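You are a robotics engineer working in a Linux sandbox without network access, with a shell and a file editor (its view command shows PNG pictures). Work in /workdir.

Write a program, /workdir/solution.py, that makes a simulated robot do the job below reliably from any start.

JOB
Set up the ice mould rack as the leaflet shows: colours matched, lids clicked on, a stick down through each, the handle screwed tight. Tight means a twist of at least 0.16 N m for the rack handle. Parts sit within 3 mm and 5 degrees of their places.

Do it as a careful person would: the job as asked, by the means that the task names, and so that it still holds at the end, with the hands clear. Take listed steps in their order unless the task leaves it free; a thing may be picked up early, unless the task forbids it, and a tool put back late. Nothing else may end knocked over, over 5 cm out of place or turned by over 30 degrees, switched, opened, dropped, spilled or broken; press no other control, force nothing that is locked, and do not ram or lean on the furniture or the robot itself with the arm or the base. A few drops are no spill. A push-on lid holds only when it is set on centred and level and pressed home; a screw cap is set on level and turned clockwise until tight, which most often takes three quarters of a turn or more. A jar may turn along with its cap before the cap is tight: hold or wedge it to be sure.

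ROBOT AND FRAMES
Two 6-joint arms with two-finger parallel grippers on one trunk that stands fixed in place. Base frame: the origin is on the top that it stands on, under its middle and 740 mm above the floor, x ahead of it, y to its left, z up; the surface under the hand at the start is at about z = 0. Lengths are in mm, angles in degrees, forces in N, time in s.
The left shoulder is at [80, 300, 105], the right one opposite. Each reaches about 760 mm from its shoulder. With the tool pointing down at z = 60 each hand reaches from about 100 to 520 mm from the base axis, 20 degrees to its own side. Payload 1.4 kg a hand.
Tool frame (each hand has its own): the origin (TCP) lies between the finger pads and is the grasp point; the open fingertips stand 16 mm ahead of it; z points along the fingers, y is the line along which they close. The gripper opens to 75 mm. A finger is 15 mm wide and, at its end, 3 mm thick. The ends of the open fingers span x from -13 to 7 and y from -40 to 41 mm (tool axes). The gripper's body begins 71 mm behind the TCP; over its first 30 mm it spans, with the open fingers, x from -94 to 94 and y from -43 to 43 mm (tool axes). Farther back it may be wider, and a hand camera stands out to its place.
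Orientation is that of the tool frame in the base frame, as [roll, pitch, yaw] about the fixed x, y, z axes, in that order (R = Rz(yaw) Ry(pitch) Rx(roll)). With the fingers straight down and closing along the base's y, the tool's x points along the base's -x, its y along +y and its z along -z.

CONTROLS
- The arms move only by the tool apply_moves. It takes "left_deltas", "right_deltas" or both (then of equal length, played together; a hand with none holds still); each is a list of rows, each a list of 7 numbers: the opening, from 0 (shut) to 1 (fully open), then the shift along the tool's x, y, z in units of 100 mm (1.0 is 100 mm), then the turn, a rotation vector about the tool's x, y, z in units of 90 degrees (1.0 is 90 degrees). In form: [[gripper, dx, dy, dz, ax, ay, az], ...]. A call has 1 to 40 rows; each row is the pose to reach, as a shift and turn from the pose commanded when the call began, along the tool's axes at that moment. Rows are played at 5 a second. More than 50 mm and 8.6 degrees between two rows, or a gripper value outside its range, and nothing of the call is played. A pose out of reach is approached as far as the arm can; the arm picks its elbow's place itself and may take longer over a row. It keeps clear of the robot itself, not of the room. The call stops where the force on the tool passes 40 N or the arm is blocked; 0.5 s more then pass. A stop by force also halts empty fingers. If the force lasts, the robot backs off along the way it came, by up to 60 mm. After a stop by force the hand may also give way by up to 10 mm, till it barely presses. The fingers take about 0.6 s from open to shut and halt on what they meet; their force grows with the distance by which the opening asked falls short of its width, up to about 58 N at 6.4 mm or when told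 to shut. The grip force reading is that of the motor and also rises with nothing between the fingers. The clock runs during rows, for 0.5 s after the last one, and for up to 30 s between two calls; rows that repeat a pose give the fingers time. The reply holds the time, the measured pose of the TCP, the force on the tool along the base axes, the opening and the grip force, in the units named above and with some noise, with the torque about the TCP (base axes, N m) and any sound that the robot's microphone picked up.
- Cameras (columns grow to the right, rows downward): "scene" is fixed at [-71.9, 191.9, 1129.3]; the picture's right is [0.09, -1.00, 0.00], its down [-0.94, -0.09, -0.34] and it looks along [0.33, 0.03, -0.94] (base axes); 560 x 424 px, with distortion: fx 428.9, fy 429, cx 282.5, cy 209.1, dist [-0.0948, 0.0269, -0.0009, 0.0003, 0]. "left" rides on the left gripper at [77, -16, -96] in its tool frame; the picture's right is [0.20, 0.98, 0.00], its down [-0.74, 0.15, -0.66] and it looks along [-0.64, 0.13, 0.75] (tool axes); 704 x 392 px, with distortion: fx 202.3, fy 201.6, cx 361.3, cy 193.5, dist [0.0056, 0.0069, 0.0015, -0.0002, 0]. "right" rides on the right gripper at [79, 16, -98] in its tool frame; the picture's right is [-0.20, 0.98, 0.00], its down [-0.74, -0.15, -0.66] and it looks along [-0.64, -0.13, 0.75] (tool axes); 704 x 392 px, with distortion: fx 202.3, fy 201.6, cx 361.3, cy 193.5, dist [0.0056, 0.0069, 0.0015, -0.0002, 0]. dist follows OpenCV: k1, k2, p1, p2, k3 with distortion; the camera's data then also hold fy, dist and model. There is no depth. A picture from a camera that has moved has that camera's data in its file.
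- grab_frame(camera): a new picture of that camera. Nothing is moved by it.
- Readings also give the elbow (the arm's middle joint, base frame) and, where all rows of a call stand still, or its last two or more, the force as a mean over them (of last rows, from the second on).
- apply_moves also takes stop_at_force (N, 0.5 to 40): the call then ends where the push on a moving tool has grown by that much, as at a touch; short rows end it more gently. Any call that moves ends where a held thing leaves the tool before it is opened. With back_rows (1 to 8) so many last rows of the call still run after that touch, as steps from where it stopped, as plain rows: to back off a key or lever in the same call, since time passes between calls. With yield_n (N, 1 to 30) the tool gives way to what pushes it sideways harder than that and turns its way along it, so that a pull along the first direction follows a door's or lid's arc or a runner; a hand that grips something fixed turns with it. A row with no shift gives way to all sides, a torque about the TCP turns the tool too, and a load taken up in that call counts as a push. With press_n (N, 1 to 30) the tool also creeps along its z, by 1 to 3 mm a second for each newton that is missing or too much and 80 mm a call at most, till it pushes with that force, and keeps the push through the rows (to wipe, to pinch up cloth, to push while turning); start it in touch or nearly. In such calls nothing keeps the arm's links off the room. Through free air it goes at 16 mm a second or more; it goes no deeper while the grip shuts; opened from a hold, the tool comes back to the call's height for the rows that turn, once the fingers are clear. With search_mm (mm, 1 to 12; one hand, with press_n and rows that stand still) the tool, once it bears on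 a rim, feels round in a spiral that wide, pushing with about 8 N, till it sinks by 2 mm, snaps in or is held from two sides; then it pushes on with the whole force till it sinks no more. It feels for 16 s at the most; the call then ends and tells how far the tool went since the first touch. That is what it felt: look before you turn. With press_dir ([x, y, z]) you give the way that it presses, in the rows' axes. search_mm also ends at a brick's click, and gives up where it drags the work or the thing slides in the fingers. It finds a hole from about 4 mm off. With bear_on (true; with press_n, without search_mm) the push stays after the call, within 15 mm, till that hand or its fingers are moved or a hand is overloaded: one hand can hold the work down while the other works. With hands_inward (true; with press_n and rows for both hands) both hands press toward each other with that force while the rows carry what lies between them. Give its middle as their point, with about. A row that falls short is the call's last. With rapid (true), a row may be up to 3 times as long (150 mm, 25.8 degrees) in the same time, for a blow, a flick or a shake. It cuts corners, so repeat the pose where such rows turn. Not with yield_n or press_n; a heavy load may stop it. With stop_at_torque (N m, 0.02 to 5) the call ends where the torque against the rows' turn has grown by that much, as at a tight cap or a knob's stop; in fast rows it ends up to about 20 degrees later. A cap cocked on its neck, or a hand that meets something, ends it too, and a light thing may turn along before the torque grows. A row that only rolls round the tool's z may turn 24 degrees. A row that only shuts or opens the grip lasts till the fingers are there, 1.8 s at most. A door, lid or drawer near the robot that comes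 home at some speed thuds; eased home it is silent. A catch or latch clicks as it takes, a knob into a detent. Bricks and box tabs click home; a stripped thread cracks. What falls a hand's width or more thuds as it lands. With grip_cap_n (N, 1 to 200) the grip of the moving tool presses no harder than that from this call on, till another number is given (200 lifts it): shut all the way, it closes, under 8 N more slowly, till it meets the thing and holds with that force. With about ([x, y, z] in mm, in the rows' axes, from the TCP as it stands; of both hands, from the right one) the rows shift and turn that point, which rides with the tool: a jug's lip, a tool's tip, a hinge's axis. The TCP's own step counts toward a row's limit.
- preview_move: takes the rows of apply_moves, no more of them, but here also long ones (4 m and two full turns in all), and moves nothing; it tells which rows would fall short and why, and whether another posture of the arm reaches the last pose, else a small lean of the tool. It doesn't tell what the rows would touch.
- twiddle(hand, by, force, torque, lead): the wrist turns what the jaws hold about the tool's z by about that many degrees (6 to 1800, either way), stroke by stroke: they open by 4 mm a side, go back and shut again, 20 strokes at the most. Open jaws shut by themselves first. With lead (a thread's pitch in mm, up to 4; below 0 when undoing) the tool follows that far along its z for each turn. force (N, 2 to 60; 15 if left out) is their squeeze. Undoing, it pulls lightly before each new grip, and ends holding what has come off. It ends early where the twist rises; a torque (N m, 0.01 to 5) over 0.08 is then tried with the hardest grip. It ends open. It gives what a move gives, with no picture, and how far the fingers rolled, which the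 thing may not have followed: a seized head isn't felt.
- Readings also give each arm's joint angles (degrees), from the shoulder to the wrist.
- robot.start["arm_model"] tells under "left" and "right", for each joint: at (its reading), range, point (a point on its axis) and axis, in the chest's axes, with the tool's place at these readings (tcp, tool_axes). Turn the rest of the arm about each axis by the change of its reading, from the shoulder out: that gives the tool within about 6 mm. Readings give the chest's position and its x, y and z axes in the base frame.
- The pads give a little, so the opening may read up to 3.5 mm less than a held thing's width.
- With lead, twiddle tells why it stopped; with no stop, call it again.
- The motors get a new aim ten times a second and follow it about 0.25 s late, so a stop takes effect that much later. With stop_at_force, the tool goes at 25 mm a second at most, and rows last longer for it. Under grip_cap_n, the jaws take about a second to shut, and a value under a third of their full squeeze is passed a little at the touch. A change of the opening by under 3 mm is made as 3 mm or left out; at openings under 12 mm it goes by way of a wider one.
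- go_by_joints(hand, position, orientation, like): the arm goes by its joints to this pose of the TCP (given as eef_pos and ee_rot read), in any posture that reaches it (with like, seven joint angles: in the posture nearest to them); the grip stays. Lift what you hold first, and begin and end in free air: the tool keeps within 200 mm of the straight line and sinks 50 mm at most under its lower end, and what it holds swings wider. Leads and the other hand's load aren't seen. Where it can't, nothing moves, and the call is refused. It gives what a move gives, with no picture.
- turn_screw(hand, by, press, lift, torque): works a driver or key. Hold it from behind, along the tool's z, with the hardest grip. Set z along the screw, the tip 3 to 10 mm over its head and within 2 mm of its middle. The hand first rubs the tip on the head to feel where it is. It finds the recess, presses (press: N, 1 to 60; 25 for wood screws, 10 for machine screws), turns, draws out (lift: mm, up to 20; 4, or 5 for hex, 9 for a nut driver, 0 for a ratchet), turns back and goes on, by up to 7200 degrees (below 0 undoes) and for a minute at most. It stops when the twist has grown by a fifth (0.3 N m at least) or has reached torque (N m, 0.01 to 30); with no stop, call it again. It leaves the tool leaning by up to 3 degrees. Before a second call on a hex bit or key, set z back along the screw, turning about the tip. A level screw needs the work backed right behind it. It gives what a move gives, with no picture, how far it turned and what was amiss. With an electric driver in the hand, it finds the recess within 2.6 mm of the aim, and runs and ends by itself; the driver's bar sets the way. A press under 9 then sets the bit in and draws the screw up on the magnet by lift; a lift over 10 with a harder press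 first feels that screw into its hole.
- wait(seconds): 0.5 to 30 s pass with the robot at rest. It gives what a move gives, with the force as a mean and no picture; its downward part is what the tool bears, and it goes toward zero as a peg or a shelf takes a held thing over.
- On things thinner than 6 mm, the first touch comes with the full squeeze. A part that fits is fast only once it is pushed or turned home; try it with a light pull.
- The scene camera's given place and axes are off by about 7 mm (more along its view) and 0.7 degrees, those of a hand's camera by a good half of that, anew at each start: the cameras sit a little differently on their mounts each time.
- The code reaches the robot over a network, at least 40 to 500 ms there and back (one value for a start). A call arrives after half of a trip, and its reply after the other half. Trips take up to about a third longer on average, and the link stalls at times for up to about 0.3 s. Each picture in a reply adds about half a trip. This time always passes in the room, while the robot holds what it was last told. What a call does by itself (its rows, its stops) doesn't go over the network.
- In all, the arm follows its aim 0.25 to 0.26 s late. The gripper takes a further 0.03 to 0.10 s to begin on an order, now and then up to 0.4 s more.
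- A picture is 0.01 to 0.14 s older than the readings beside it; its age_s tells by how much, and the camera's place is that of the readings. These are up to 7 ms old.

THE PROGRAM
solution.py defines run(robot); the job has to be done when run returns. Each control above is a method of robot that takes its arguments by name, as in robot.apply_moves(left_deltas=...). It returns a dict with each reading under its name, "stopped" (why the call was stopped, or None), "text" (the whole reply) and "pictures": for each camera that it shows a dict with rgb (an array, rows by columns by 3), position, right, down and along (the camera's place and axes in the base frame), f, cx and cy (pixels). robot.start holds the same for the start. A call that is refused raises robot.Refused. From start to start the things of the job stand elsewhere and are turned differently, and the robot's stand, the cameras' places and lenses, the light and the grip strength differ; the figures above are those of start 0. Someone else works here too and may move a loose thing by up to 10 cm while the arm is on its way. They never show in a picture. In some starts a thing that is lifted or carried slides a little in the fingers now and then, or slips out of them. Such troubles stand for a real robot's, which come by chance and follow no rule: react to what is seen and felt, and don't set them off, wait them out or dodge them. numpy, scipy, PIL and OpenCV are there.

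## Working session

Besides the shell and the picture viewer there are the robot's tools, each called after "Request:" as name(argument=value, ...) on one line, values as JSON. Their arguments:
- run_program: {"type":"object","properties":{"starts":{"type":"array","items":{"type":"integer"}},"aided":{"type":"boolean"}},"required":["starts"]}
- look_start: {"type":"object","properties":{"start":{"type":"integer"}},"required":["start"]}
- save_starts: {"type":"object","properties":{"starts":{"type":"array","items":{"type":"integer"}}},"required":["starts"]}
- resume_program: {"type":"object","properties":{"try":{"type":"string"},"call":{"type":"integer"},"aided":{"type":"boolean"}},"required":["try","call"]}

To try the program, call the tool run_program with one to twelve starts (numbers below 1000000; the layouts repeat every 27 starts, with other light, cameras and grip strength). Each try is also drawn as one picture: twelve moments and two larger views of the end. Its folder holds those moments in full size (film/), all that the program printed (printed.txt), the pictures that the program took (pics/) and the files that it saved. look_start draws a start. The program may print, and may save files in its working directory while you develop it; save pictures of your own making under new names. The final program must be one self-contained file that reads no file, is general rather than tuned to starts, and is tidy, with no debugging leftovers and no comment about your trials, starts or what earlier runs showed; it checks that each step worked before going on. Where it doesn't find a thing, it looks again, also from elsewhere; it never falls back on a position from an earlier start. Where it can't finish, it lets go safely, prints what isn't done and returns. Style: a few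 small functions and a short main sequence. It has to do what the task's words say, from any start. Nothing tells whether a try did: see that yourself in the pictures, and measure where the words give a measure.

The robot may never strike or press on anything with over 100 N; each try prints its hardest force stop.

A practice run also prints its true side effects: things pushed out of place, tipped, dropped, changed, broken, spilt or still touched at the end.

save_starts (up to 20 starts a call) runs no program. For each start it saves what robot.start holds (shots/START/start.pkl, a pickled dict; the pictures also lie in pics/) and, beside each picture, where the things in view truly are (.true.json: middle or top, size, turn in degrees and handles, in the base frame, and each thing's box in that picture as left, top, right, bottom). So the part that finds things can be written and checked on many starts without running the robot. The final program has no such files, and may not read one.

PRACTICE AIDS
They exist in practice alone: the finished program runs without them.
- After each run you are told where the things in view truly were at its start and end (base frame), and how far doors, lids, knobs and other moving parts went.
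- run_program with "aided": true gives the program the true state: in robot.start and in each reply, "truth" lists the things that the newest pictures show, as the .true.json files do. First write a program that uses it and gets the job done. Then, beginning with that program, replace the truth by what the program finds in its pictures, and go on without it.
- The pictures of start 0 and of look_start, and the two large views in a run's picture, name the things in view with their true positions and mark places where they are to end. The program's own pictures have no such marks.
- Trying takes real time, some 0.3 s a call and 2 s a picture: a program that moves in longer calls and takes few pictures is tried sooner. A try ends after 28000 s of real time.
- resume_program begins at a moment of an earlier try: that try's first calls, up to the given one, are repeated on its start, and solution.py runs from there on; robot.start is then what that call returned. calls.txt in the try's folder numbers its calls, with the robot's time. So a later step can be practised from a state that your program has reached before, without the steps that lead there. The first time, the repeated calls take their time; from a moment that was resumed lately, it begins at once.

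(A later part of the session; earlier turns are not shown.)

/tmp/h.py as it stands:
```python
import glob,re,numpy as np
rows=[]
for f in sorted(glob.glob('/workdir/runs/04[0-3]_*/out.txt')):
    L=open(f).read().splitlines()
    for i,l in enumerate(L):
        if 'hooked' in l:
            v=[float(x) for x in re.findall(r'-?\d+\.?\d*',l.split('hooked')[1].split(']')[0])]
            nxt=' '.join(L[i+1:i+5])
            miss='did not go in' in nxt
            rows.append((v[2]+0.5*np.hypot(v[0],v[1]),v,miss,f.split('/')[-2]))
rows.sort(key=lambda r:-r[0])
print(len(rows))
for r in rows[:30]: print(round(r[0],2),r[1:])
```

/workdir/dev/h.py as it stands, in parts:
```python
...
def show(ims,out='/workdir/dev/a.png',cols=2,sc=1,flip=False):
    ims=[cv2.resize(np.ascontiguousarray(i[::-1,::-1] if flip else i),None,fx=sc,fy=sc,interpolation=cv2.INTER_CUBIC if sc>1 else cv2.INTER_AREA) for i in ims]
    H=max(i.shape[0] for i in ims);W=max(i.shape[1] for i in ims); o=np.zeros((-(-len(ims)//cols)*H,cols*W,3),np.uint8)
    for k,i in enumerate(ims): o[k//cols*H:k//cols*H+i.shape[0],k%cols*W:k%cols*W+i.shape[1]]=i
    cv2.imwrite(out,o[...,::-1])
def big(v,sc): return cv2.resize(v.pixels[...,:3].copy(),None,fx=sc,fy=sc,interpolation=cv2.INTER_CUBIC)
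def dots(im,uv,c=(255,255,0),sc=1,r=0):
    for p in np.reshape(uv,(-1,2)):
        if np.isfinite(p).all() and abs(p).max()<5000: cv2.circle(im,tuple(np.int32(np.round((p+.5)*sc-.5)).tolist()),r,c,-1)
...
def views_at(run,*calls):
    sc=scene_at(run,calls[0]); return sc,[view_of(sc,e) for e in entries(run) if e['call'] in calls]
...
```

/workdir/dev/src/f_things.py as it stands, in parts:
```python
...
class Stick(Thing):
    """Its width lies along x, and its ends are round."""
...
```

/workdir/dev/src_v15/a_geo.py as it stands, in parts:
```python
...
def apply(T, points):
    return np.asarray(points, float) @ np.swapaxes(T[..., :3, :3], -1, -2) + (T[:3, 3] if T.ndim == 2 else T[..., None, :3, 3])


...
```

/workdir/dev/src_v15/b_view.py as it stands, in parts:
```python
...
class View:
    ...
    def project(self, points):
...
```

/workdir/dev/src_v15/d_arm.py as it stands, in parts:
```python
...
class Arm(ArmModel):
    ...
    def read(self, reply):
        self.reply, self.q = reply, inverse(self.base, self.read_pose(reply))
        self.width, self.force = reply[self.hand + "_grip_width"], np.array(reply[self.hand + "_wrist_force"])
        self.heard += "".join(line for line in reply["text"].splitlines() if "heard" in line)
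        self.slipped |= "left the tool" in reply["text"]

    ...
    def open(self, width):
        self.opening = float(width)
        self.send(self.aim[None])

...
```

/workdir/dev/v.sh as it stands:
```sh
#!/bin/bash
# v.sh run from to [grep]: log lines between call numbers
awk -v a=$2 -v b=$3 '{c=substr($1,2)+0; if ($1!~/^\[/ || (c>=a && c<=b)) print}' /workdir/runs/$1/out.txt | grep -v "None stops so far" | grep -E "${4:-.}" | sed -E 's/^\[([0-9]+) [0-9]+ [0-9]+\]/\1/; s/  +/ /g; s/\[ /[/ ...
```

```bash
cd /workdir/dev; cat h.py | head -120; ls ../runs/044_start193/cp5*.pkl; cat x_dev.py
```

```text
"""offline harness"""
import pickle,sys,glob,json,time,os
for f in sorted(glob.glob('/workdir/dev/src/[a-w]_*.py')): exec(compile(open(f).read(),f,'exec'))
np.set_printoptions(precision=2,suppress=True,linewidth=200)
def read_pose(o,h):
    r,p,y=o[h+'_ee_rot']; return pose(spin(Z,y)@spin(Y,p)@spin(X,r),o[h+'_eef_pos'])
def load(run):
    d=pickle.load(open(f'/workdir/runs/{run}/log.pkl','rb')); st=d['start']; arms={}
    for h in ('left','right'):
        a=ArmModel([60,300 if h=='left' else -300,105],read_pose(st,h),inv(read_pose(st,h))@camera_pose(st['pictures'][h])); a.hand=h; a.casts=[]; a.wood=np.ones(1); arms[h]=a
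    views=[]
    for e in d['log']:
        a=arms[e['cam']]; a.q=inverse(a.base,e['T']); a.width=e['grip']; v=View(e['pic'],a); v.tag=e['tag']; v.e=e; views.append(v)
    return st,arms,views
def show(ims,out='/workdir/dev/a.png',cols=2,sc=1,flip=False):
    ims=[cv2.resize(np.ascontiguousarray(i[::-1,::-1] if flip else i),None,fx=sc,fy=sc,interpolation=cv2.INTER_CUBIC if sc>1 else cv2.INTER_AREA) for i in ims]
    H=max(i.shape[0] for i in ims);W=max(i.shape[1] for i in ims); o=np.zeros((-(-len(ims)//cols)*H,cols*W,3),np.uint8)
    for k,i in enumerate(ims): o[k//cols*H:k//cols*H+i.shape[0],k%cols*W:k%cols*W+i.shape[1]]=i
    cv2.imwrite(out,o[...,::-1])
def big(v,sc): return cv2.resize(v.pixels[...,:3].copy(),None,fx=sc,fy=sc,interpolation=cv2.INTER_CUBIC)
def dots(im,uv,c=(255,255,0),sc=1,r=0):
    for p in np.reshape(uv,(-1,2)):
        if np.isfinite(p).all() and abs(p).max()<5000: cv2.circle(im,tuple(np.int32(np.round((p+.5)*sc-.5)).tolist()),r,c,-1)
RUNS7=[f'007_start{s}' for s in (1,2,3,6,8,11,14,15,16,17,21,24)]
def truth(s):
    out={}
    for f in glob.glob(f'/workdir/shots/{s}/pics/*.true.json'):
        for t in json.load(open(f))['things']: out[(t['name'],tuple(t['centre']))]=t
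    return list(out.values())
def loaded(run):
    st,arms,V=load(run); E,rack=pickle.load(open(f'/workdir/runs/{run}/cal.pkl','rb'))
    for h,a in arms.items(): a.errors=E[h]
    for v in V: v.place()
    return st,arms,V,rack
def state(run):
    d=pickle.load(open(f'/workdir/runs/{run}/state.pkl','rb')); arms={}
    for h in ('left','right'):
        a=Arm.__new__(Arm); a.held=None; a.__dict__.update(d['arms'][h]); arms[h]=a
    files=[f for f in sorted(glob.glob(f'/workdir/runs/{run}/pics/*.png'),key=lambda f:int(os.path.basename(f).split('_')[0])) if 'scene' not in f and not os.path.basename(f).startswith('000')]
    files=files[len(files)-len(d['views']):]; V=[]
    for e,f in zip(d['views'],files):
        a=arms[e['hand']]; assert e['hand'] in f; q,w=a.q,a.width; a.q,a.width=e['q'],e['width']
        v=View(dict(rgb=cv2.imread(f)[...,::-1].copy(),f=e['focal'][0],fy=e['focal'][1],cx=e['centre'][0],cy=e['centre'][1],dist=e['dist']),a); v.e=e; v.call=e['call']; V.append(v); a.q,a.width=q,w
    return d,arms,V
def log(*a): pass
def truths(*a): return ''
import copy as _copy
def scene_at(run,call=None):
    cps=sorted(int(os.path.basename(f)[2:-4]) for f in glob.glob(f'/workdir/runs/{run}/cp*.pkl')); c=cps[-1] if call is None else max([cps[0]]+[k for k in cps if k<=call])
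    class Loader(pickle.Unpickler):
        def persistent_load(s,k): return None if k=='robot' else globals()[k]
    sc=Loader(open(f'/workdir/runs/{run}/cp{c}.pkl','rb')).load(); tb=sc.table
    tb.points=tb.CORNER+tb.CELL*grid(*map(range,(*tb.SIZE,tb.LEVELS))); tb.forget(Obstacles(MAST))
    [sc.__dict__.setdefault(k, 0) for k in ('sweeps', 'drawn', 'daring')]
    for t in sc.things: t.__dict__.setdefault('looks', 0); t.__dict__.setdefault('misses', 0)
    for a in sc.arms: a.__dict__.setdefault('squeeze', 20); a.__dict__.setdefault('slipped', False); a.__dict__.setdefault('casts', [])
    if run in RECAL:
        for a in sc.arms: a.errors=RECAL[run][a.hand].copy()
    return sc
RECAL=pickle.load(open('/workdir/dev/recal.pkl','rb'))
def calls_of(run,pat):
    return [int(l[1:].split()[0]) for l in open(f'/workdir/runs/{run}/out.txt') if l.startswith('[') and pat in l]
def before(run,call):
    sc=scene_at(run,call-1); return sc,view_of(sc,[e for e in entries(run) if e['call']<=call][-1])
def entries(run):
    out=[]
    with open(f'/workdir/runs/{run}/views.pkl','rb') as f:
        while True:
            try: out.append(pickle.load(f))
            except EOFError: break
    files=[f for f in sorted(glob.glob(f'/workdir/runs/{run}/pics/*.png'),key=lambda f:int(os.path.basename(f).split('_')[0])) if 'scene' not in f and not os.path.basename(f).startswith('000')]
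    files=files[len(files)-len(out):]
    for e,f in zip(out,files): assert e['hand'] in f; e['file']=f
    return out
def view_of(sc,e):
    a=sc.arms[e['hand']=='right']; q,w=a.q,a.width; a.q,a.width=e['q'],e['width']
    v=View(dict(rgb=cv2.imread(e['file'])[...,::-1].copy(),f=e['focal'][0],fy=e['focal'][1],cx=e['centre'][0],cy=e['centre'][1],dist=e['dist']),a); v.e=e; v.call=e['call']; a.q,a.width=q,w
    if e['held']: v.part=globals()[e['held'][0]](v.tool@e['held'][2],e['held'][1]); v.grip=e['held'][2]
    else: v.part=None
    return v
def views_at(run,*calls):
    sc=scene_at(run,calls[0]); return sc,[view_of(sc,e) for e in entries(run) if e['call'] in calls]
def overlay(v,things,sc=3,box=None,marks=True):
    im=big(v,sc)
    for t in things:
        for m,step in t.edges(v,t.place,3):
            if not len(m): continue
            hid=t.hidden(v,apply(t.place,m[:,:3])); dots(im,v.project(apply(t.place,m[~hid,:3])),(0,255,255),sc,1)
            if marks: dots(im,m[(step>9)&~hid,3:5],(255,0,0),sc,1)
    if box is not None:
        c=np.nan_to_num(v.project(box[0]),nan=200); w,h=box[1:]; x=int(np.clip(c[0]-w/2,0,704-w)); y=int(np.clip(c[1]-h/2,0,392-h)); im=im[y*sc:(y+h)*sc,x*sc:(x+w)*sc]
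    return im
../runs/044_start193/cp522.pkl
../runs/044_start193/cp524.pkl
../runs/044_start193/cp554.pkl
../runs/044_start193/cp557.pkl
../runs/044_start193/cp573.pkl
../runs/044_start193/cp591.pkl


# ---- development hooks
import pickle, time, os, traceback, io
OUT = open('out.txt', 'w')
np.set_printoptions(precision=1, suppress=True, linewidth=220)
MOVES = open('moves.txt', 'w'); VIEWS = []; TRUTH = [None]
CALLS = [0]; T0 = time.time(); CLOCK = [0]
def log(*a): print(f'[{CALLS[0]} {CLOCK[0]:.0f} {time.process_time():.0f}]', *[f'{x:.2f}' if isinstance(x, (float, np.floating)) else x for x in a], file=OUT, flush=True)
class Spy:
    def __init__(s, robot): s.robot = robot; s.start = robot.start; s.Refused = robot.Refused
    def __getattr__(s, name):
        f = getattr(s.robot, name)
        def call(**kw):
            o = f(**kw); CALLS[0] += 1; CLOCK[0] = o.get('clock', CLOCK[0])
            if name == 'apply_moves':
                h = 'left' if 'left_deltas' in kw else 'right'
                print(CALLS[0], h[0], len(kw[h + '_deltas']), np.array(o[h + '_eef_pos']), 'q', np.array(o[h + '_joint angles']), 'F', np.array(o[h + '_wrist_force']), 'w', o[h + '_grip_width'], file=MOVES, flush=True)
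            if 'truth' in o: TRUTH[0] = o['truth']
            extra = [l for l in o['text'].split('\n') if l and not l.startswith(('left_', 'right_', 'clock', 'chest')) and 'joints allow' not in l and 'stops so far' not in l]
            if name != 'grab_frame' and 'every row' not in o['text'] and (extra or o.get('stopped')): log('   >>', name, o.get('stopped'), ' | '.join(extra)[:400])
            return o
        return call
_look = Arm.look
def look(self):
    v = _look(self); v.call = CALLS[0]
    e = dict(hand=self.hand, call=CALLS[0], q=v.q, width=v.width, focal=v.focal, centre=v.centre, dist=v.dist, errors=self.errors.copy(),
             held=None if self.held is None else (type(self.held).__name__, self.held.colour, self.grip.copy()))
    with open('views.pkl', 'ab') as f: pickle.dump(e, f)
    return v
Arm.look = look
CLASSES = dict(Arm=Arm, Scene=Scene, Table=Table, Mould=Mould, Lid=Lid, Stick=Stick, Handle=Handle, Rack=Rack, Holder=Holder, Obstacles=Obstacles)
class Saver(pickle.Pickler):
    def persistent_id(s, o):
        if isinstance(o, Spy): return 'robot'
        if isinstance(o, type) and o.__name__ in CLASSES: return o.__name__
def truths(point, within=30):
    T = TRUTH[0]
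    if T is None: return ''
    T = T['things'] if isinstance(T, dict) else T
    return ' | '.join(f"{t['name'].split()[-1]} {t['centre']} y{t.get('yaw')} t{t.get('tilt')}" for t in T if 'centre' in t and np.hypot(*(np.array(t['centre'][:2]) - point[:2])) < within).replace('.0', '')
def checkpoint(scene):
    if scene.table is None: return
    for t in scene.things: t.others = None
    tb = scene.table; keep = tb.points, tb.field, [a.reply for a in scene.arms], [a.wood for a in scene.arms]; tb.points = tb.field = None
    for a in scene.arms: a.reply = None; a.wood = a.wood[-2000:]
    with open(f'cp{CALLS[0]}.pkl', 'wb') as f: Saver(f, 2).dump(scene)
    tb.points, tb.field = keep[:2]
    for a, r, w in zip(scene.arms, *keep[2:]): a.reply = r; a.wood = w
def restore(robot, run, call):
    class Loader(pickle.Unpickler):
        def persistent_load(s, k): return robot if k == 'robot' else CLASSES[k]
    scene = Loader(open(f'/workdir/runs/{run}/cp{call}.pkl', 'rb')).load(); tb = scene.table
    tb.points = tb.CORNER + tb.CELL * grid(*map(range, (*tb.SIZE, tb.LEVELS))); tb.forget(Obstacles(MAST)); CALLS[0] = call
    [scene.__dict__.setdefault(k, 0) for k in ('sweeps', 'drawn', 'daring')]
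    for t in scene.things: t.__dict__.setdefault('looks', 0); t.__dict__.setdefault('misses', 0)
    for a in scene.arms: a.__dict__.setdefault('squeeze', 20); a.__dict__.setdefault('slipped', False); a.__dict__.setdefault('casts', [])
    recal = pickle.load(open('/workdir/dev/recal.pkl', 'rb'))
    if run in recal:
        for a in scene.arms: a.errors = recal[run][a.hand].copy()
    if robot:
        for a in scene.arms: a.read(robot.start)
    return scene
def brief(scene):
    for a in scene.workers: log(a.hand, a.errors)
    log('rack', scene.rack.place[:2, 3], heading(scene.rack.place[:3, 0]), 'holder', scene.holder.place[:2, 3], heading(scene.holder.place[:3, 0]))
    log(' | '.join(f'{p} {p.middle.round().astype(int)} t{p.tilt:.0f} {p.score:.2f}' for p in scene.loose((Mould, Lid, Handle))))
def trouble_text():
    import sys
    e = sys.exc_info()[1]
    return str(e) if isinstance(e, Trouble) else 'CRASH ' + traceback.format_exc()
```

```bash
cd /workdir/dev; cat > t131.py <<'E'
from h import *
ims=[]
for run,calls in (('044_start193',(570,572,575,577,579,582,595,681)),('044_start200',(506,508,511,518))):
    sc,V=views_at(run,*calls)
    for v in V:
        im=big(v,2)
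        dots(im,v.project(apply(v.part.place,np.r_[Stick.foot,Stick.spine[:14]])),(255,0,0),2,0)
        im=im[40*2:300*2,240*2:440*2].copy(); cv2.putText(im,f'{run[-3:]} {v.call}',(5,20),0,.7,(255,255,0),2); ims.append(im)
show(ims,cols=4)
E
python3 t131.py
```

```text
(no output)
```

View /workdir/dev/a.png

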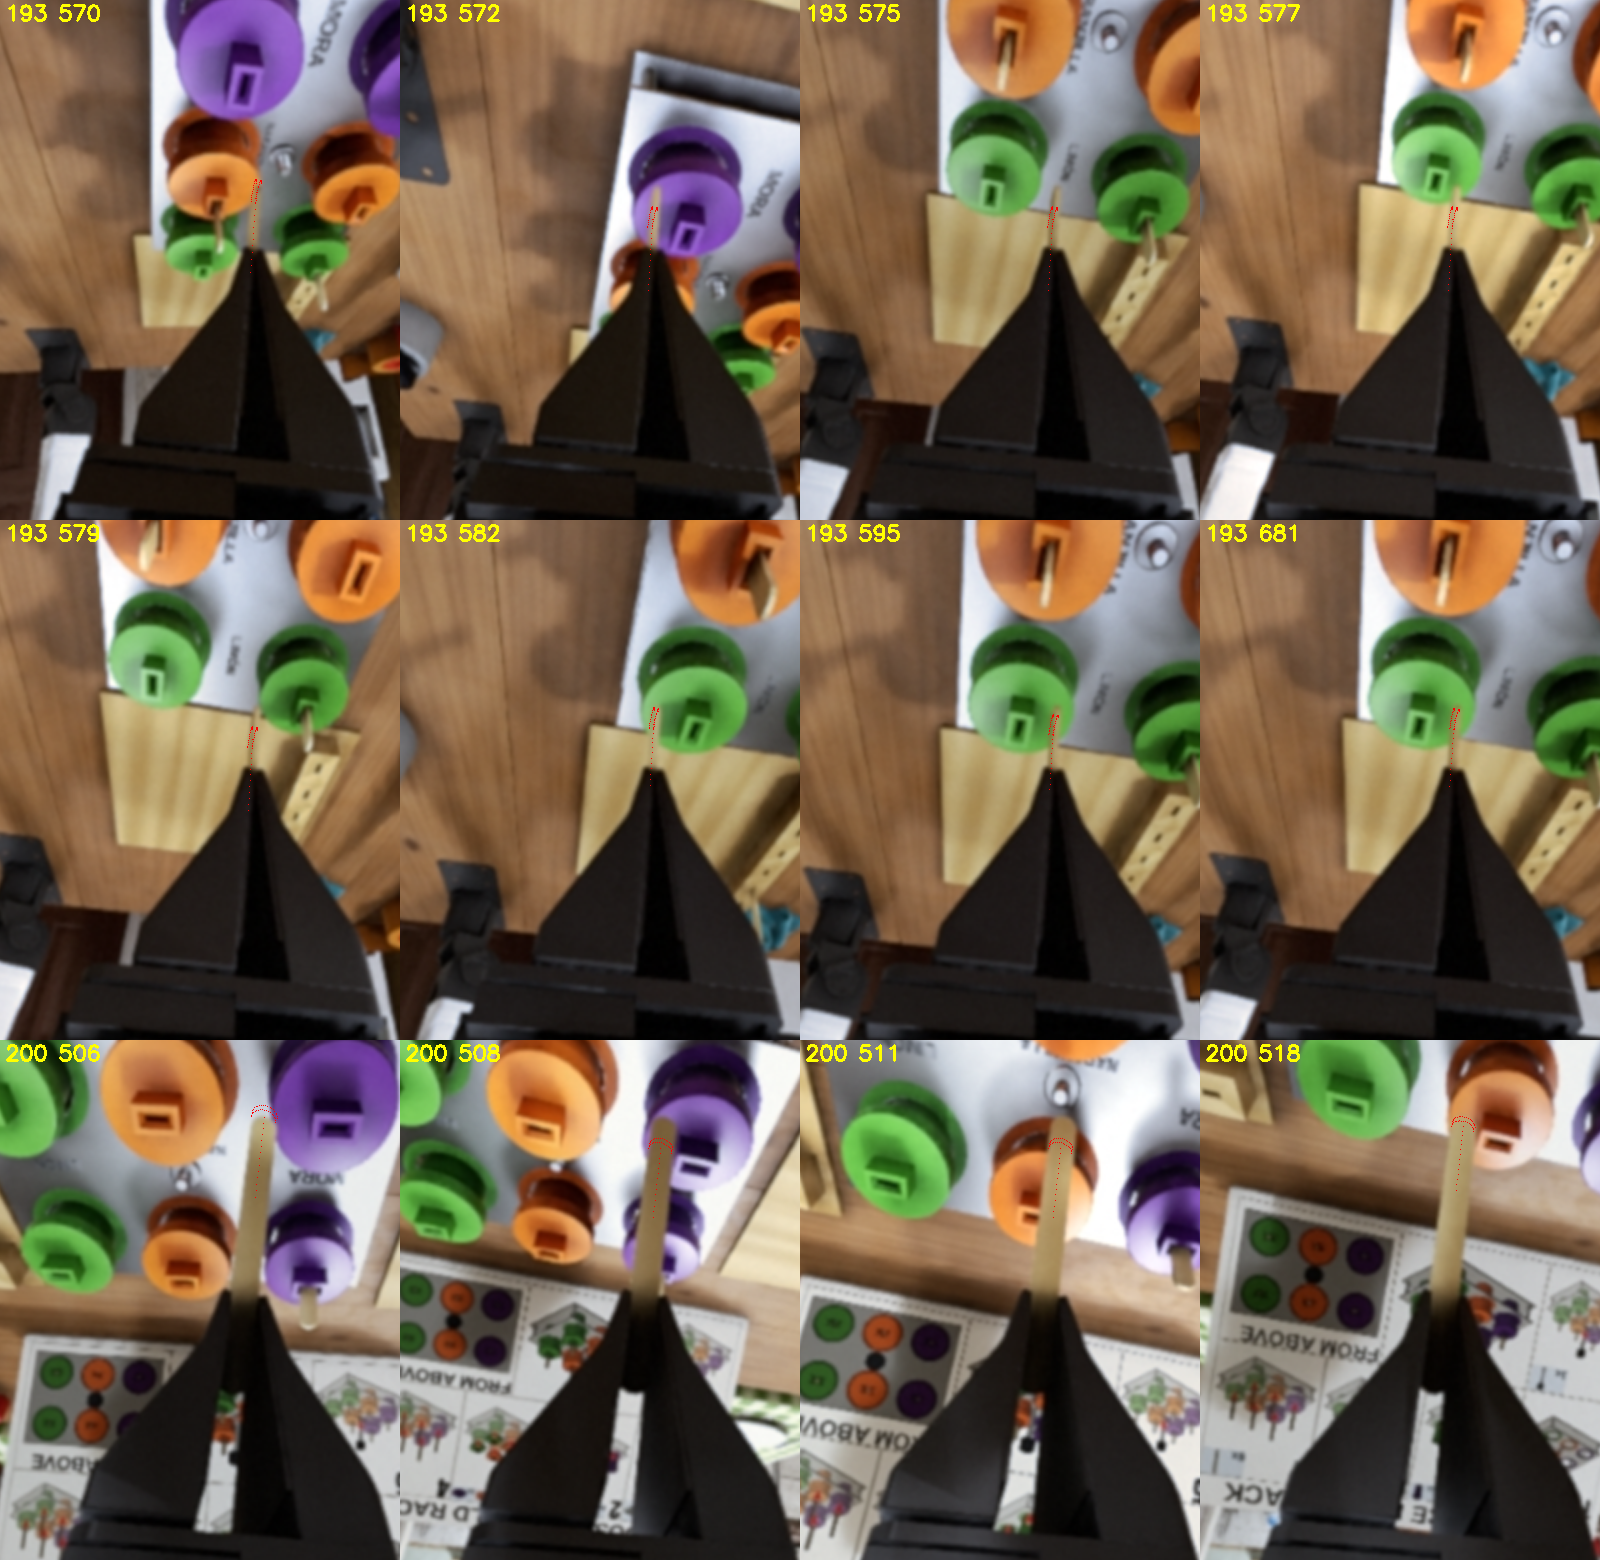

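```bash
cd /workdir/dev; awk '/choose stick/{f=1} f' ../runs/044_start202/out.txt | sed -E 's/^\[([0-9]+) [0-9]+ [0-9]+\]/\1/; s/  +/ /g; s/\[ /[/g' | cut -c1-190 | grep -v " fed\| truly\| rack near" | head -130; W=150 ./v.sh 044_start200 693 730
```

```text
462 choose stick [399. 76. 65.] 0.00 left 16 2
464 check stick [394.4 75.9 65. ] 0.33 0.85
464 choose stick [394.4 75.9 65. ] 0.33 left 63 0
466 hover stick [0.5 -0.1 -0. 0.1 -0.4 0.2] 0.88
471 shut 9.40 10 [-0. -0.1 -0.6 0. 0.1 -0.5] [2.9 -1.5 0.5]
474 rack [0.5 -0.8 0. -0. 0. -0. ] 0.73
474 in hand [-0.8 -0.1 -0.1 -0.4 -1.3 0. ] 1.00
474 deliver stick 0 [4.2 -6.7 102. 69. 0.5 2.1]
476 in hand [-0. -0. 0. 0.1 -0. -0. ] 0.89
476 slot [-0.4 -0.2 25.5] 0.67
489 slid 0.00
494 PLACED stick 0 [0.3 0. 0. 0. -0.1 0. ] 1.00 
494 choose stick [394.5 40.7 65. ] 0.00 left 16 2
496 check stick [394.3 40.4 65. ] 0.33 0.90
496 choose stick [394.3 40.4 65. ] 0.33 left 16 2
498 hover stick [0.5 0. 0. 1.2 0.1 -0.3] 0.74
503 shut 1.30 2 [-0.6 -0.6 -0.4 0.2 -0.4 -0.5] [1.4 0.4 1.5]
506 rack [0.7 0.6 0. -0. 0. -0.4] 0.81
506 in hand [-0.2 0.1 -0.1 -0.1 -0.4 0. ] 1.00
506 deliver stick 2 [-14.7 2.4 101.8 76.6 -6.6 73.5]
508 in hand [-0.2 0. -0. -0.1 -0.1 0. ] 1.00
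508 slot [0.6 -0.6 25.6] 0.50
521 slid 0.00
524 >> apply_moves None left hand out of reach, approached as far as the arm can: row 3 (row 3: joint 4 at its end (1 is at the shoulder); short by 4.0 mm and 0.0 degrees)
526 PLACED stick 2 [0.2 -0.3 0. -0.1 -0.1 -0. ] 1.00 
526 choose stick [394.1 -102.6 65. ] 0.01 right 9 5
529 check stick [397.1 -103.9 65. ] 0.28 0.67
529 choose stick [397.1 -103.9 65. ] 0.28 right 9 5
531 hover stick [-6.2 -1. -0. -1.8 0.1 -1.7] 0.64
536 shut 1.30 2 [-1.4 -0.7 0.3 0. -0. -0.4] [-1. 0.8 2. ]
539 rack [0.8 -1.8 -0. -0. 0. -0.3] 0.73
539 in hand [0.5 -0. 0.1 0.1 0.8 -0. ] 1.00
539 deliver stick 5 [67.5 32.9 61.7 55.8 11.3 -20.4]
541 in hand [-0.2 0.1 0. -0.2 -0.2 0. ] 1.00
541 slot [1. 0.5 25.6] 0.79
554 slid 0.00
559 PLACED stick 5 [-0.1 -0.5 -0. 0. -0. 0. ] 1.00 
559 choose stick [397.4 -38.3 65. ] 0.01 left 59 3
562 check stick [394.2 -32.1 65. ] 0.64 0.89
562 choose stick [394.2 -32.1 65. ] 0.64 left 59 1
564 hover stick [0.6 2.1 -0. 0.1 -0.3 0. ] 0.79
571 shut 9.20 10 [-1.3 -0.8 -1.8 0.1 -0.2 -0. ] [1.2 -1. 0.3]
574 rack [0.9 0.9 0. -0. -0. 0.2] 0.76
574 in hand [-1. 0.1 -0.1 -0.2 -2.3 0. ] 1.00
574 deliver stick 1 [7.8 -34.6 121.9 68.9 -1.6 5.2]
576 in hand [0.1 -0.1 0. 0.2 0.2 -0. ] 1.00
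576 slot [-0.8 1.6 25.5] 0.35
589 slid 0.90
593 slid 0.00
598 PLACED stick 1 [0.2 0. 0. 0. -0.2 0. ] 1.00 
598 choose stick [391.9 -67.8 65. ] 0.01 left 9 4
600 check stick [392.3 -67.5 65. ] 0.96 0.84
600 choose stick [392.3 -67.5 65. ] 0.96 left 9 4
602 hover stick [2. 0.4 0.1 2.2 0.2 1. ] 0.67
606 shut 1.30 2 [-1.4 -2.8 -1.1 0.1 0.2 0.1] [0.8 -2.1 1.6]
612 rack [0.4 1.6 0. 0. 0. -0.5] 0.59
612 in hand [-0.9 0.7 -0.4 -1. -1.1 0.1] 0.85
612 deliver stick 4 [-17. 2.1 101.6 71.4 -25.8 69.9]
614 in hand [1. 1.1 -0.4 -1.5 1.7 0.1] 0.79
614 slot [-1.7 1.9 25.5] 0.96
624 TROUBLE the stick did not go in
628 rack [-0. 0.3 0. -0. 0. -0.1] 0.61
628 in hand [-0.8 0.7 -0.5 -1.2 -0.9 0.1] 1.00
628 deliver stick 4 [-16.6 3.9 97.3 76.7 -27.4 71. ]
631 in hand [-0.9 0.7 -0.5 -1.5 -0.6 0.1] 0.88
631 slot [1.5 1.3 25.6] 1.35
639 TROUBLE the stick did not go in
640 TROUBLE the stick cannot be put anywhere with this grip
641 TROUBLE the stick cannot be put anywhere with this grip
642 TROUBLE the stick cannot be put anywhere with this grip
643 TROUBLE the stick cannot be put anywhere with this grip
644 TROUBLE the stick cannot be put anywhere with this grip
645 TROUBLE the stick cannot be put anywhere with this grip
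646 TROUBLE the stick cannot be put anywhere with this grip
647 TROUBLE the stick cannot be put anywhere with this grip
648 TROUBLE the stick cannot be put anywhere with this grip
649 TROUBLE the stick cannot be put anywhere with this grip
656 touch down stick [-1.4 503.8 5.5] [-5.8 1. -10. -0.3 -1.5 0. ] [-0.3 0.3 0.8]
660 GAVE UP
693 rack [-0.2 -0.1 0. -0. 0. -0. ] 0.81
693 in hand [-3.2 0.2 1.4 0.5 2. -0.4] 0.65
693 deliver handle 6 [-26.1 -38.4 122.8 59.9 -6.2 4.3]
695 rack near [0. 0.6 0. 0. -0. 0. ] 0.83
695 in hand [0.5 0. -0.7 -0.1 -0.3 0.1] 0.68
695 truly [239.5 237.7 180.7] 
699 fed 68.00 [-0.3 0.9 67.9] [1.3 0.3 1.9]
700 fed 63.00 [-0. 0.9 63.1] [1.4 -0.3 1.6]
701 fed 58.00 [0.8 -0.1 58.1] [0.8 -0.2 1.4]
702 fed 53.00 [0.5 -0.3 53.3] [1. -0.7 1.3]
703 fed 48.00 [0.7 -0.9 51.8] [0.6 0.3 4.6]
704 fed 43.00 [5.2 -3.5 51.6] [-1.2 0.8 7.1]
704 on stud 51.61 
704 strokes 52 122
710 turn 64 0.04 0.28 [-0.1 -2.5 -1.5] [-1.8 -2. 5.4] 30.20
714 TROUBLE the handle has not stayed on the stud
715 LOST handle [237.9 196.3 168.2] 0.00
727 no way
```

View /workdir/runs/044_start202/film.png

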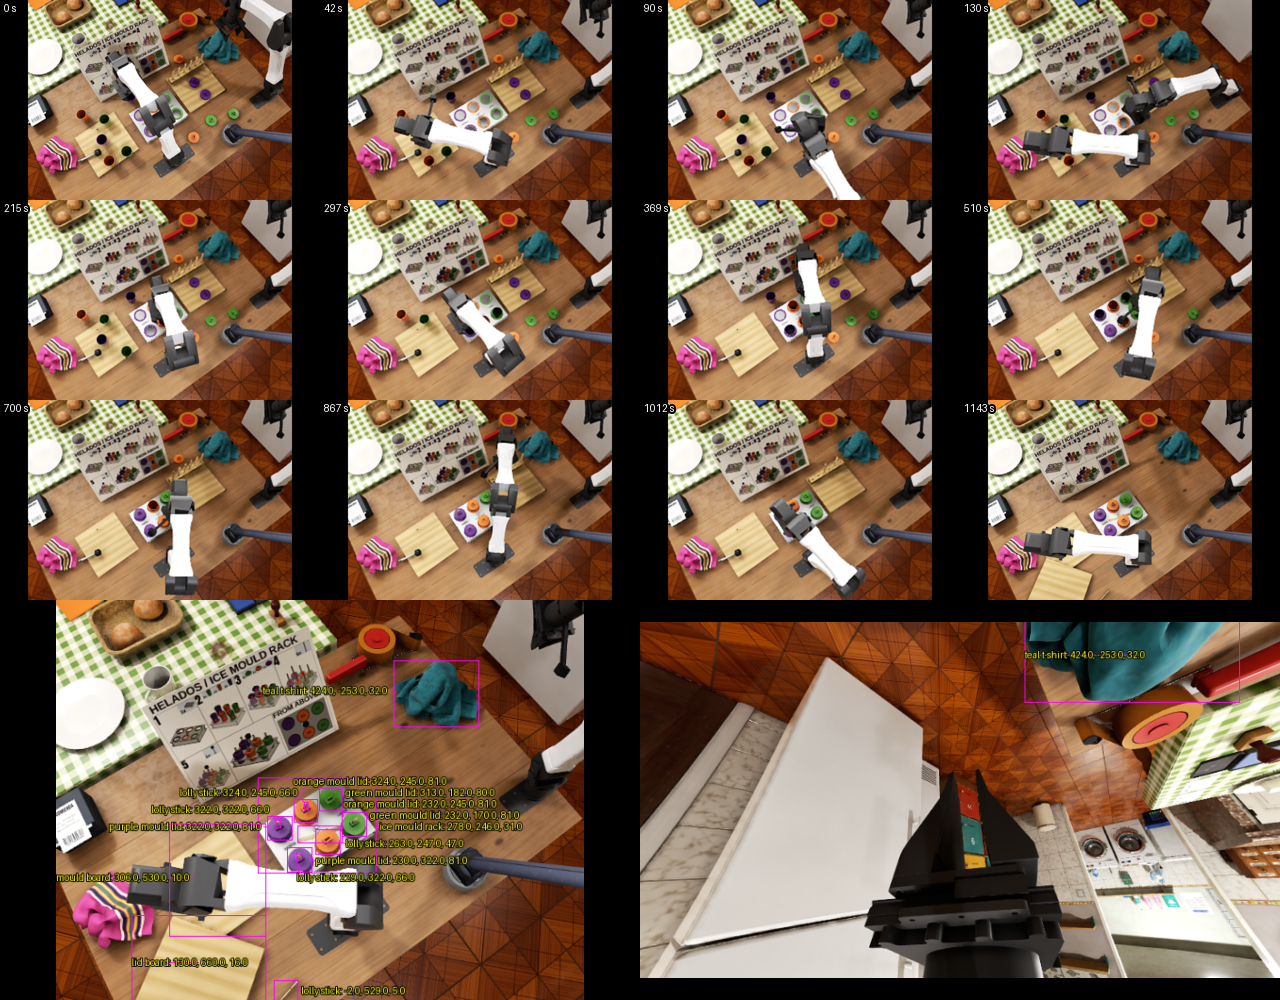

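```bash
cd /workdir/dev; awk '$1>=598 && $1<=632' ../runs/044_start202/moves.txt; cat > t131.py <<'E'
from h import *
ims=[]
for run,calls in (('044_start202',(600,602,612,614,628,631)),):
    sc,V=views_at(run,*calls)
    for v in V:
        im=big(v,1); cv2.putText(im,f'{run[-3:]} {v.call}',(5,20),0,.7,(255,255,0),2); ims.append(im)
show(ims,cols=2)
E
python3 t131.py; sed -n 606,612p ../runs/044_start202/calls.txt
```

```text
599 l 19 [380.8 -31.7 160.7] q [41.9 25.3  0.  68.  60.  89.2 44.2] F [-2.9  2.5 -2.7] w 24.0
601 l 19 [396.9 -55.8 103.8] q [ 43.1  41.5   0.   53.4  66.6  69.8 -41.4] F [-1.8  1.1  0.1] w 24.0
603 l 3 [402.2 -55.   78.6] q [ 42.   42.5   0.   57.5  62.1  68.5 -40.4] F [ 1.7 -1.4  1.2] w 24.0
604 l 3 [400.5 -55.2  78.6] q [ 42.2  42.5   0.   57.4  62.4  68.4 -40.4] F [-4.   3.4 -2. ] w 24.0
605 l 1 [402.6 -55.4  72.1] q [ 42.   42.5   0.   58.9  60.5  68.4 -40.2] F [-2.   1.2  0.2] w 24.0
606 l 3 [403.8 -54.6  68.9] q [ 41.8  42.8   0.   59.2  60.2  68.2 -40.3] F [ 0.8 -2.1  1.6] w 1.3
607 l 3 [403.3 -52.9  93.6] q [ 42.1  44.6   0.   50.   68.6  69.3 -40.5] F [-5.1  3.  -4.5] w 1.5
608 l 21 [291.6 255.1 181. ] q [ -5.4 -15.1   0.  106.9  81.8  52.5 -93. ] F [ 1.3 -0.2  6.3] w 2.2
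609 l 3 [291.7 255.  180.8] q [ -5.3 -15.    0.  106.9  81.8  52.5 -93.1] F [ 2.  -0.4  5. ] w 2.2
610 l 8 [283.1 189.5 183.6] q [ 35.3  -6.3   0.   97.   80.6  91.5 -51.8] F [-0.4 -0.7 -2.2] w 1.6
611 l 3 [282.8 189.6 183.6] q [ 35.4  -6.3   0.   97.   80.7  91.5 -51.8] F [-0.5 -0.1 -1. ] w 1.6
613 l 7 [299.1 214.2 159.1] q [ 12.5  -1.6   0.   97.9  83.6  65.  -75.2] F [-0.8 -0.8 -2.3] w 1.3
615 l 4 [315.8 187.2 161.2] q [ 16.3   3.1   0.   92.8  82.3  63.8 -70.5] F [-3.4  1.9 -3.5] w 1.3
616 l 3 [317.  187.6 162.8] q [ 16.1   3.1   0.   92.5  82.3  63.6 -70.8] F [-0.5 -0.5 -1.7] w 1.3
617 l 3 [317.1 187.2 162.9] q [ 16.    3.    0.   92.6  82.2  63.3 -70.8] F [ 1.2 -0.1  0.2] w 1.3
618 l 3 [317.4 186.1 163.3] q [ 16.    3.1   0.   92.5  82.2  63.  -70.9] F [-1.3 -0.2 -2.7] w 1.3
619 l 3 [317.9 185.  164.3] q [ 16.2   3.1   0.   92.3  82.1  63.  -70.8] F [-0.4  0.2 -0.8] w 1.3
620 l 3 [319.  184.  164.3] q [ 16.1   3.    0.   92.3  81.8  62.7 -70.8] F [-0.3  0.8 -1.7] w 1.3
621 l 3 [320.9 183.8 164.6] q [ 16.    3.    0.   92.3  81.4  62.6 -70.8] F [-0.3  0.7 -2.6] w 1.3
622 l 1 [320.1 182.5 164.2] q [ 16.3   2.4   0.   93.   80.7  62.6 -70.4] F [1.9 1.1 1.1] w 1.3
623 l 1 [320.2 183.4 163.4] q [ 15.9   2.2   0.   93.4  80.3  62.2 -70.6] F [-1.2  2.6  4.3] w 1.3
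624 l 2 [320.7 183.7 175.7] q [ 15.8   3.4   0.   89.4  84.   62.2 -70.9] F [-2.8  0.2 -4.3] w 1.5
625 l 3 [320.7 183.7 175.8] q [ 15.8   3.4   0.   89.4  84.   62.2 -70.9] F [-2.5 -0.4 -4. ] w 1.5
626 l 6 [269.9 267.4 162.2] q [ -12.5  -22.3    0.   117.3   80.5   48.8 -104.2] F [2.3 0.6 0.8] w 1.3
627 l 3 [269.9 267.6 162.2] q [ -12.6  -22.3    0.   117.3   80.5   48.8 -104.2] F [ 1.6  0.6 -0.2] w 1.3
629 l 6 [306.6 207.9 173.5] q [ 12.1  -0.1   0.   93.3  85.9  62.8 -75.8] F [-1.  -0.7 -3.3] w 1.3
630 l 3 [306.6 207.9 173.6] q [ 12.2   0.    0.   93.3  85.9  62.8 -75.8] F [-1.4  0.3 -3.2] w 1.3
632 l 3 [321.3 181.9 175.4] q [ 16.8   6.6   0.   85.9  87.5  63.2 -71.6] F [-2.6 -0.2 -3.5] w 1.3
606 1050.1 s apply_moves
607 1051.6 s apply_moves
608 1056.8 s apply_moves
609 1058.3 s apply_moves
610 1060.8 s apply_moves
611 1062.4 s apply_moves
612 1062.8 s grab_frame
```

View /workdir/dev/a.png

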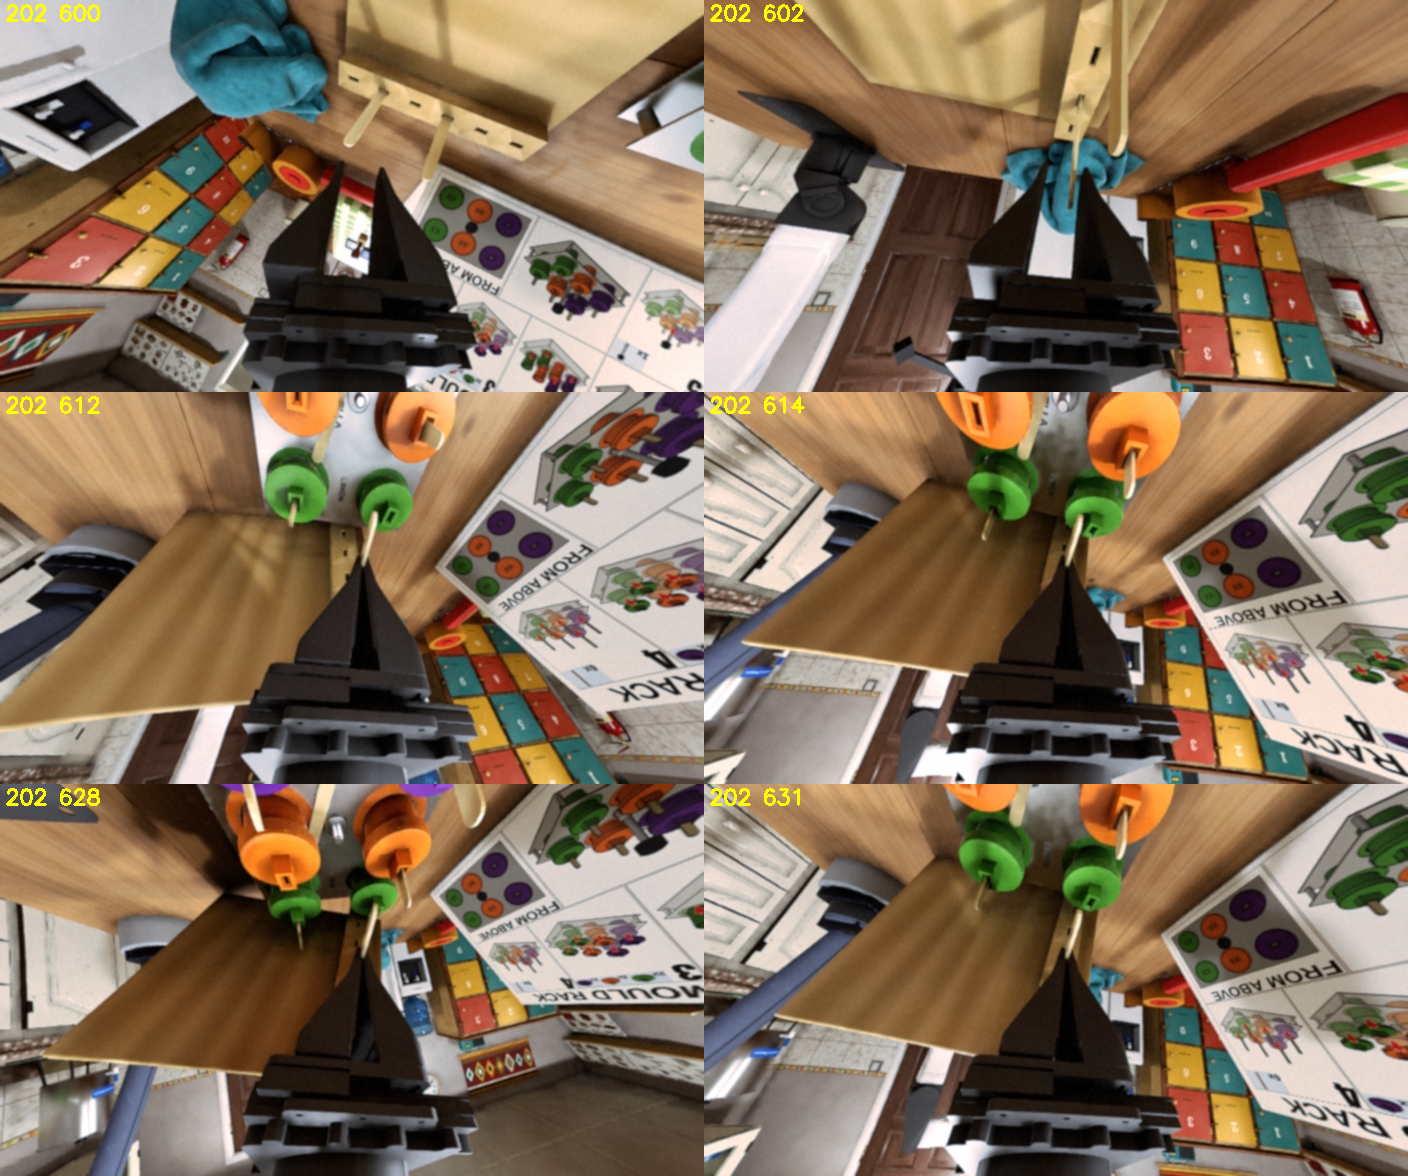

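```bash
cd /workdir/dev; cat > t132.py <<'E'
import glob,re,numpy as np,sys
num=lambda s:[float(x) for x in re.findall(r'-?\d+\.?\d*',s)]
rows=[]
for d in sorted(glob.glob('/workdir/runs/04[34]_*')):
    L=open(d+'/out.txt').read().splitlines(); M={}
    for l in open(d+'/moves.txt'):
        v=num(l); M[int(v[0])]=dict(p=np.array(v[2:5]),q=np.array(v[5:12]),F=np.array(v[12:15]),w=v[15],h=l.split()[1])
    for i,l in enumerate(L):
        if 'hover stick' in l and 'shut' in L[i+1]:
            c=int(L[i+1][1:].split()[0]); ch=L[i-1].split()
            hv=num(l.split('stick')[1]); sh=num(L[i+1].split('shut')[1])
            if c+1 not in M: continue
            a,b=M[c],M[c+1]; base=np.array([60,300 if a['h']=='l' else -300])
            rows.append((b['p'][2]-a['p'][2]-sh[4],d[-3:],c,a['h'],ch[-2],np.hypot(*(a['p'][:2]-base)).round(),hv[:2],hv[3],sh[2:5],(b['p']-a['p']).round(1),b['F'],b['w']-a['w']))
np.set_printoptions(precision=1,suppress=True)
rows.sort(key=lambda r:r[0]+2*r[8][2])
print(len(rows))
for r in rows[:22]+rows[60:66]: print(f'{r[0]+2*r[8][2]:.1f}',*r[1:-1],round(r[-1],1))
E
python3 t132.py
```

```text
142
23.6 202 606 l 9 494.0 [2.0, 0.4] 2.2 [-1.4, -2.8, -1.1] [-0.5  1.7 24.7] [-5.1  3.  -4.5] 0.2
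31.1 198 479 l 17 398.0 [1.4, 0.8] 0.0 [-0.5, -0.4, -2.1] [-0.4  0.2 33.2] [-1.2  1.5  0. ] 0.0
31.6 183 499 l 16 423.0 [0.6, -0.7] 1.0 [0.1, -0.7, -1.8] [-0.3  1.  33.4] [-3.   1.7 -1.5] 0.0
31.8 180 437 l 17 402.0 [0.7, 0.1] 0.0 [0.2, 0.2, -2.4] [ 1.4  1.2 34.2] [-1.5  0.4 -0.9] 0.0
31.9 195 482 r 12 343.0 [5.2, -1.6] 1.3 [-0.2, 0.7, -2.1] [ 0.  -0.2 34. ] [ 1.2  0.4 -0.9] 0.0
32.0 189 488 l 16 395.0 [-0.9, 0.6] -1.3 [0.4, 0.7, -1.2] [ 1.3  1.8 33.2] [ 1.  -0.1 -0.7] 0.0
32.2 201 650 r 13 345.0 [-3.0, -2.5] -2.2 [-0.1, -0.4, -1.6] [-0.1 -1.1 33.8] [-2.5  0.2 -1.5] 0.0
32.2 197 647 l 65 421.0 [0.0, 0.4] 0.0 [-0.6, 0.2, -1.7] [ 0.8  0.9 33.9] [-1.7  2.3 -1.3] 0.0
32.3 197 522 l 21 403.0 [-1.1, 1.5] 1.4 [-2.4, -1.1, -2.0] [-1.6 -1.2 34.3] [ 1.4 -1.1  0.2] 0.0
32.4 195 578 r 13 335.0 [4.0, -1.9] 1.4 [-0.1, -0.0, -1.2] [-0.4  1.7 33.6] [-2.3 -0.2 -2.2] 0.0
32.4 203 677 r 13 342.0 [-1.7, -3.7] -1.5 [0.2, -0.2, -1.6] [ 1.  -0.7 34. ] [ 0.6 -0.2 -2.2] 0.0
32.5 195 512 r 17 341.0 [-0.2, -0.0] 0.4 [0.4, 0.3, -0.8] [ 0.6  1.1 33.3] [ 0.  -0.1 -1.4] 0.0
32.5 192 505 l 13 494.0 [-0.0, 1.2] 2.6 [-2.5, -1.9, -5.9] [-1.6 -1.1 38.4] [-3.9  1.9 -2.1] 0.0
32.7 200 607 r 13 331.0 [-1.0, -1.6] 0.1 [0.8, 0.0, -0.5] [ 0.4 -1.4 33.2] [ 0.3 -0.3 -1.6] 0.0
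32.7 192 654 r 9 371.0 [-6.5, -1.3] -0.5 [-0.2, 1.2, 0.9] [-2.1  0.1 31.8] [-0.7 -0.2 -1.9] 0.0
32.7 192 687 r 57 334.0 [3.2, 3.5] -0.1 [-0.3, 1.2, -0.3] [-0.4  1.4 33. ] [-1.  -0.5 -1. ] 0.0
32.7 196 507 r 13 346.0 [-5.3, 2.2] -1.3 [-0.0, 0.1, -2.6] [-1.8 -2.  35.3] [-0.5 -0.3 -0.9] 0.0
32.7 203 548 r 17 337.0 [-2.9, -3.9] -2.7 [-0.1, -0.7, -0.1] [-0.1 -1.4 32.8] [-0.5  1.4 -1.9] 0.0
32.8 183 470 l 17 400.0 [-0.8, 1.3] -0.1 [-0.7, -0.5, -1.0] [-1.  -0.3 33.8] [-4.2  3.1 -2.2] 0.0
32.8 201 615 r 13 375.0 [-4.1, -0.1] 0.7 [-0.6, 1.2, -1.1] [-2.3  0.9 33.9] [ 0.  -0.4 -1.8] 0.0
32.9 202 571 l 59 468.0 [0.6, 2.1] 0.1 [-1.3, -0.8, -1.8] [ 0.  -1.2 34.7] [-1.9  3.8 -2.6] 0.0
32.9 203 648 r 13 353.0 [-6.1, -2.5] 0.2 [0.0, -0.2, -1.7] [ 0.3 -1.8 34.6] [ 0.4  1.1 -1.6] 0.0
35.0 200 470 l 21 394.0 [-0.2, 0.6] 1.1 [-0.3, 0.2, -1.6] [-0.7 -0.5 36.6] [-2.1  4.  -1.9] 0.0
35.1 182 554 l 21 399.0 [0.4, 2.1] 2.2 [-0.4, -2.2, -0.6] [-0.7 -1.2 35.7] [-2.1  1.8 -0.6] 0.0
35.1 188 467 l 21 401.0 [1.4, 2.5] 2.0 [-0.9, -1.8, -1.3] [-2.3  0.6 36.4] [-4.1  3.5 -1.1] 0.0
35.1 191 537 l 20 406.0 [0.8, -1.9] -0.6 [1.0, -0.2, -2.4] [ 1.  -0.3 37.5] [ 1.8 -0.7  0.2] 0.0
35.1 199 494 l 9 485.0 [1.9, -1.8] -0.5 [-2.2, -0.1, -0.2] [-1.5 -2.4 35.3] [-4.   3.2 -1.4] 0.0
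35.1 202 536 r 9 388.0 [-6.2, -1.0] -1.8 [-1.4, -0.7, 0.3] [-0.7  1.4 34.8] [-2.3 -1.9 -2.3] 0.0
```

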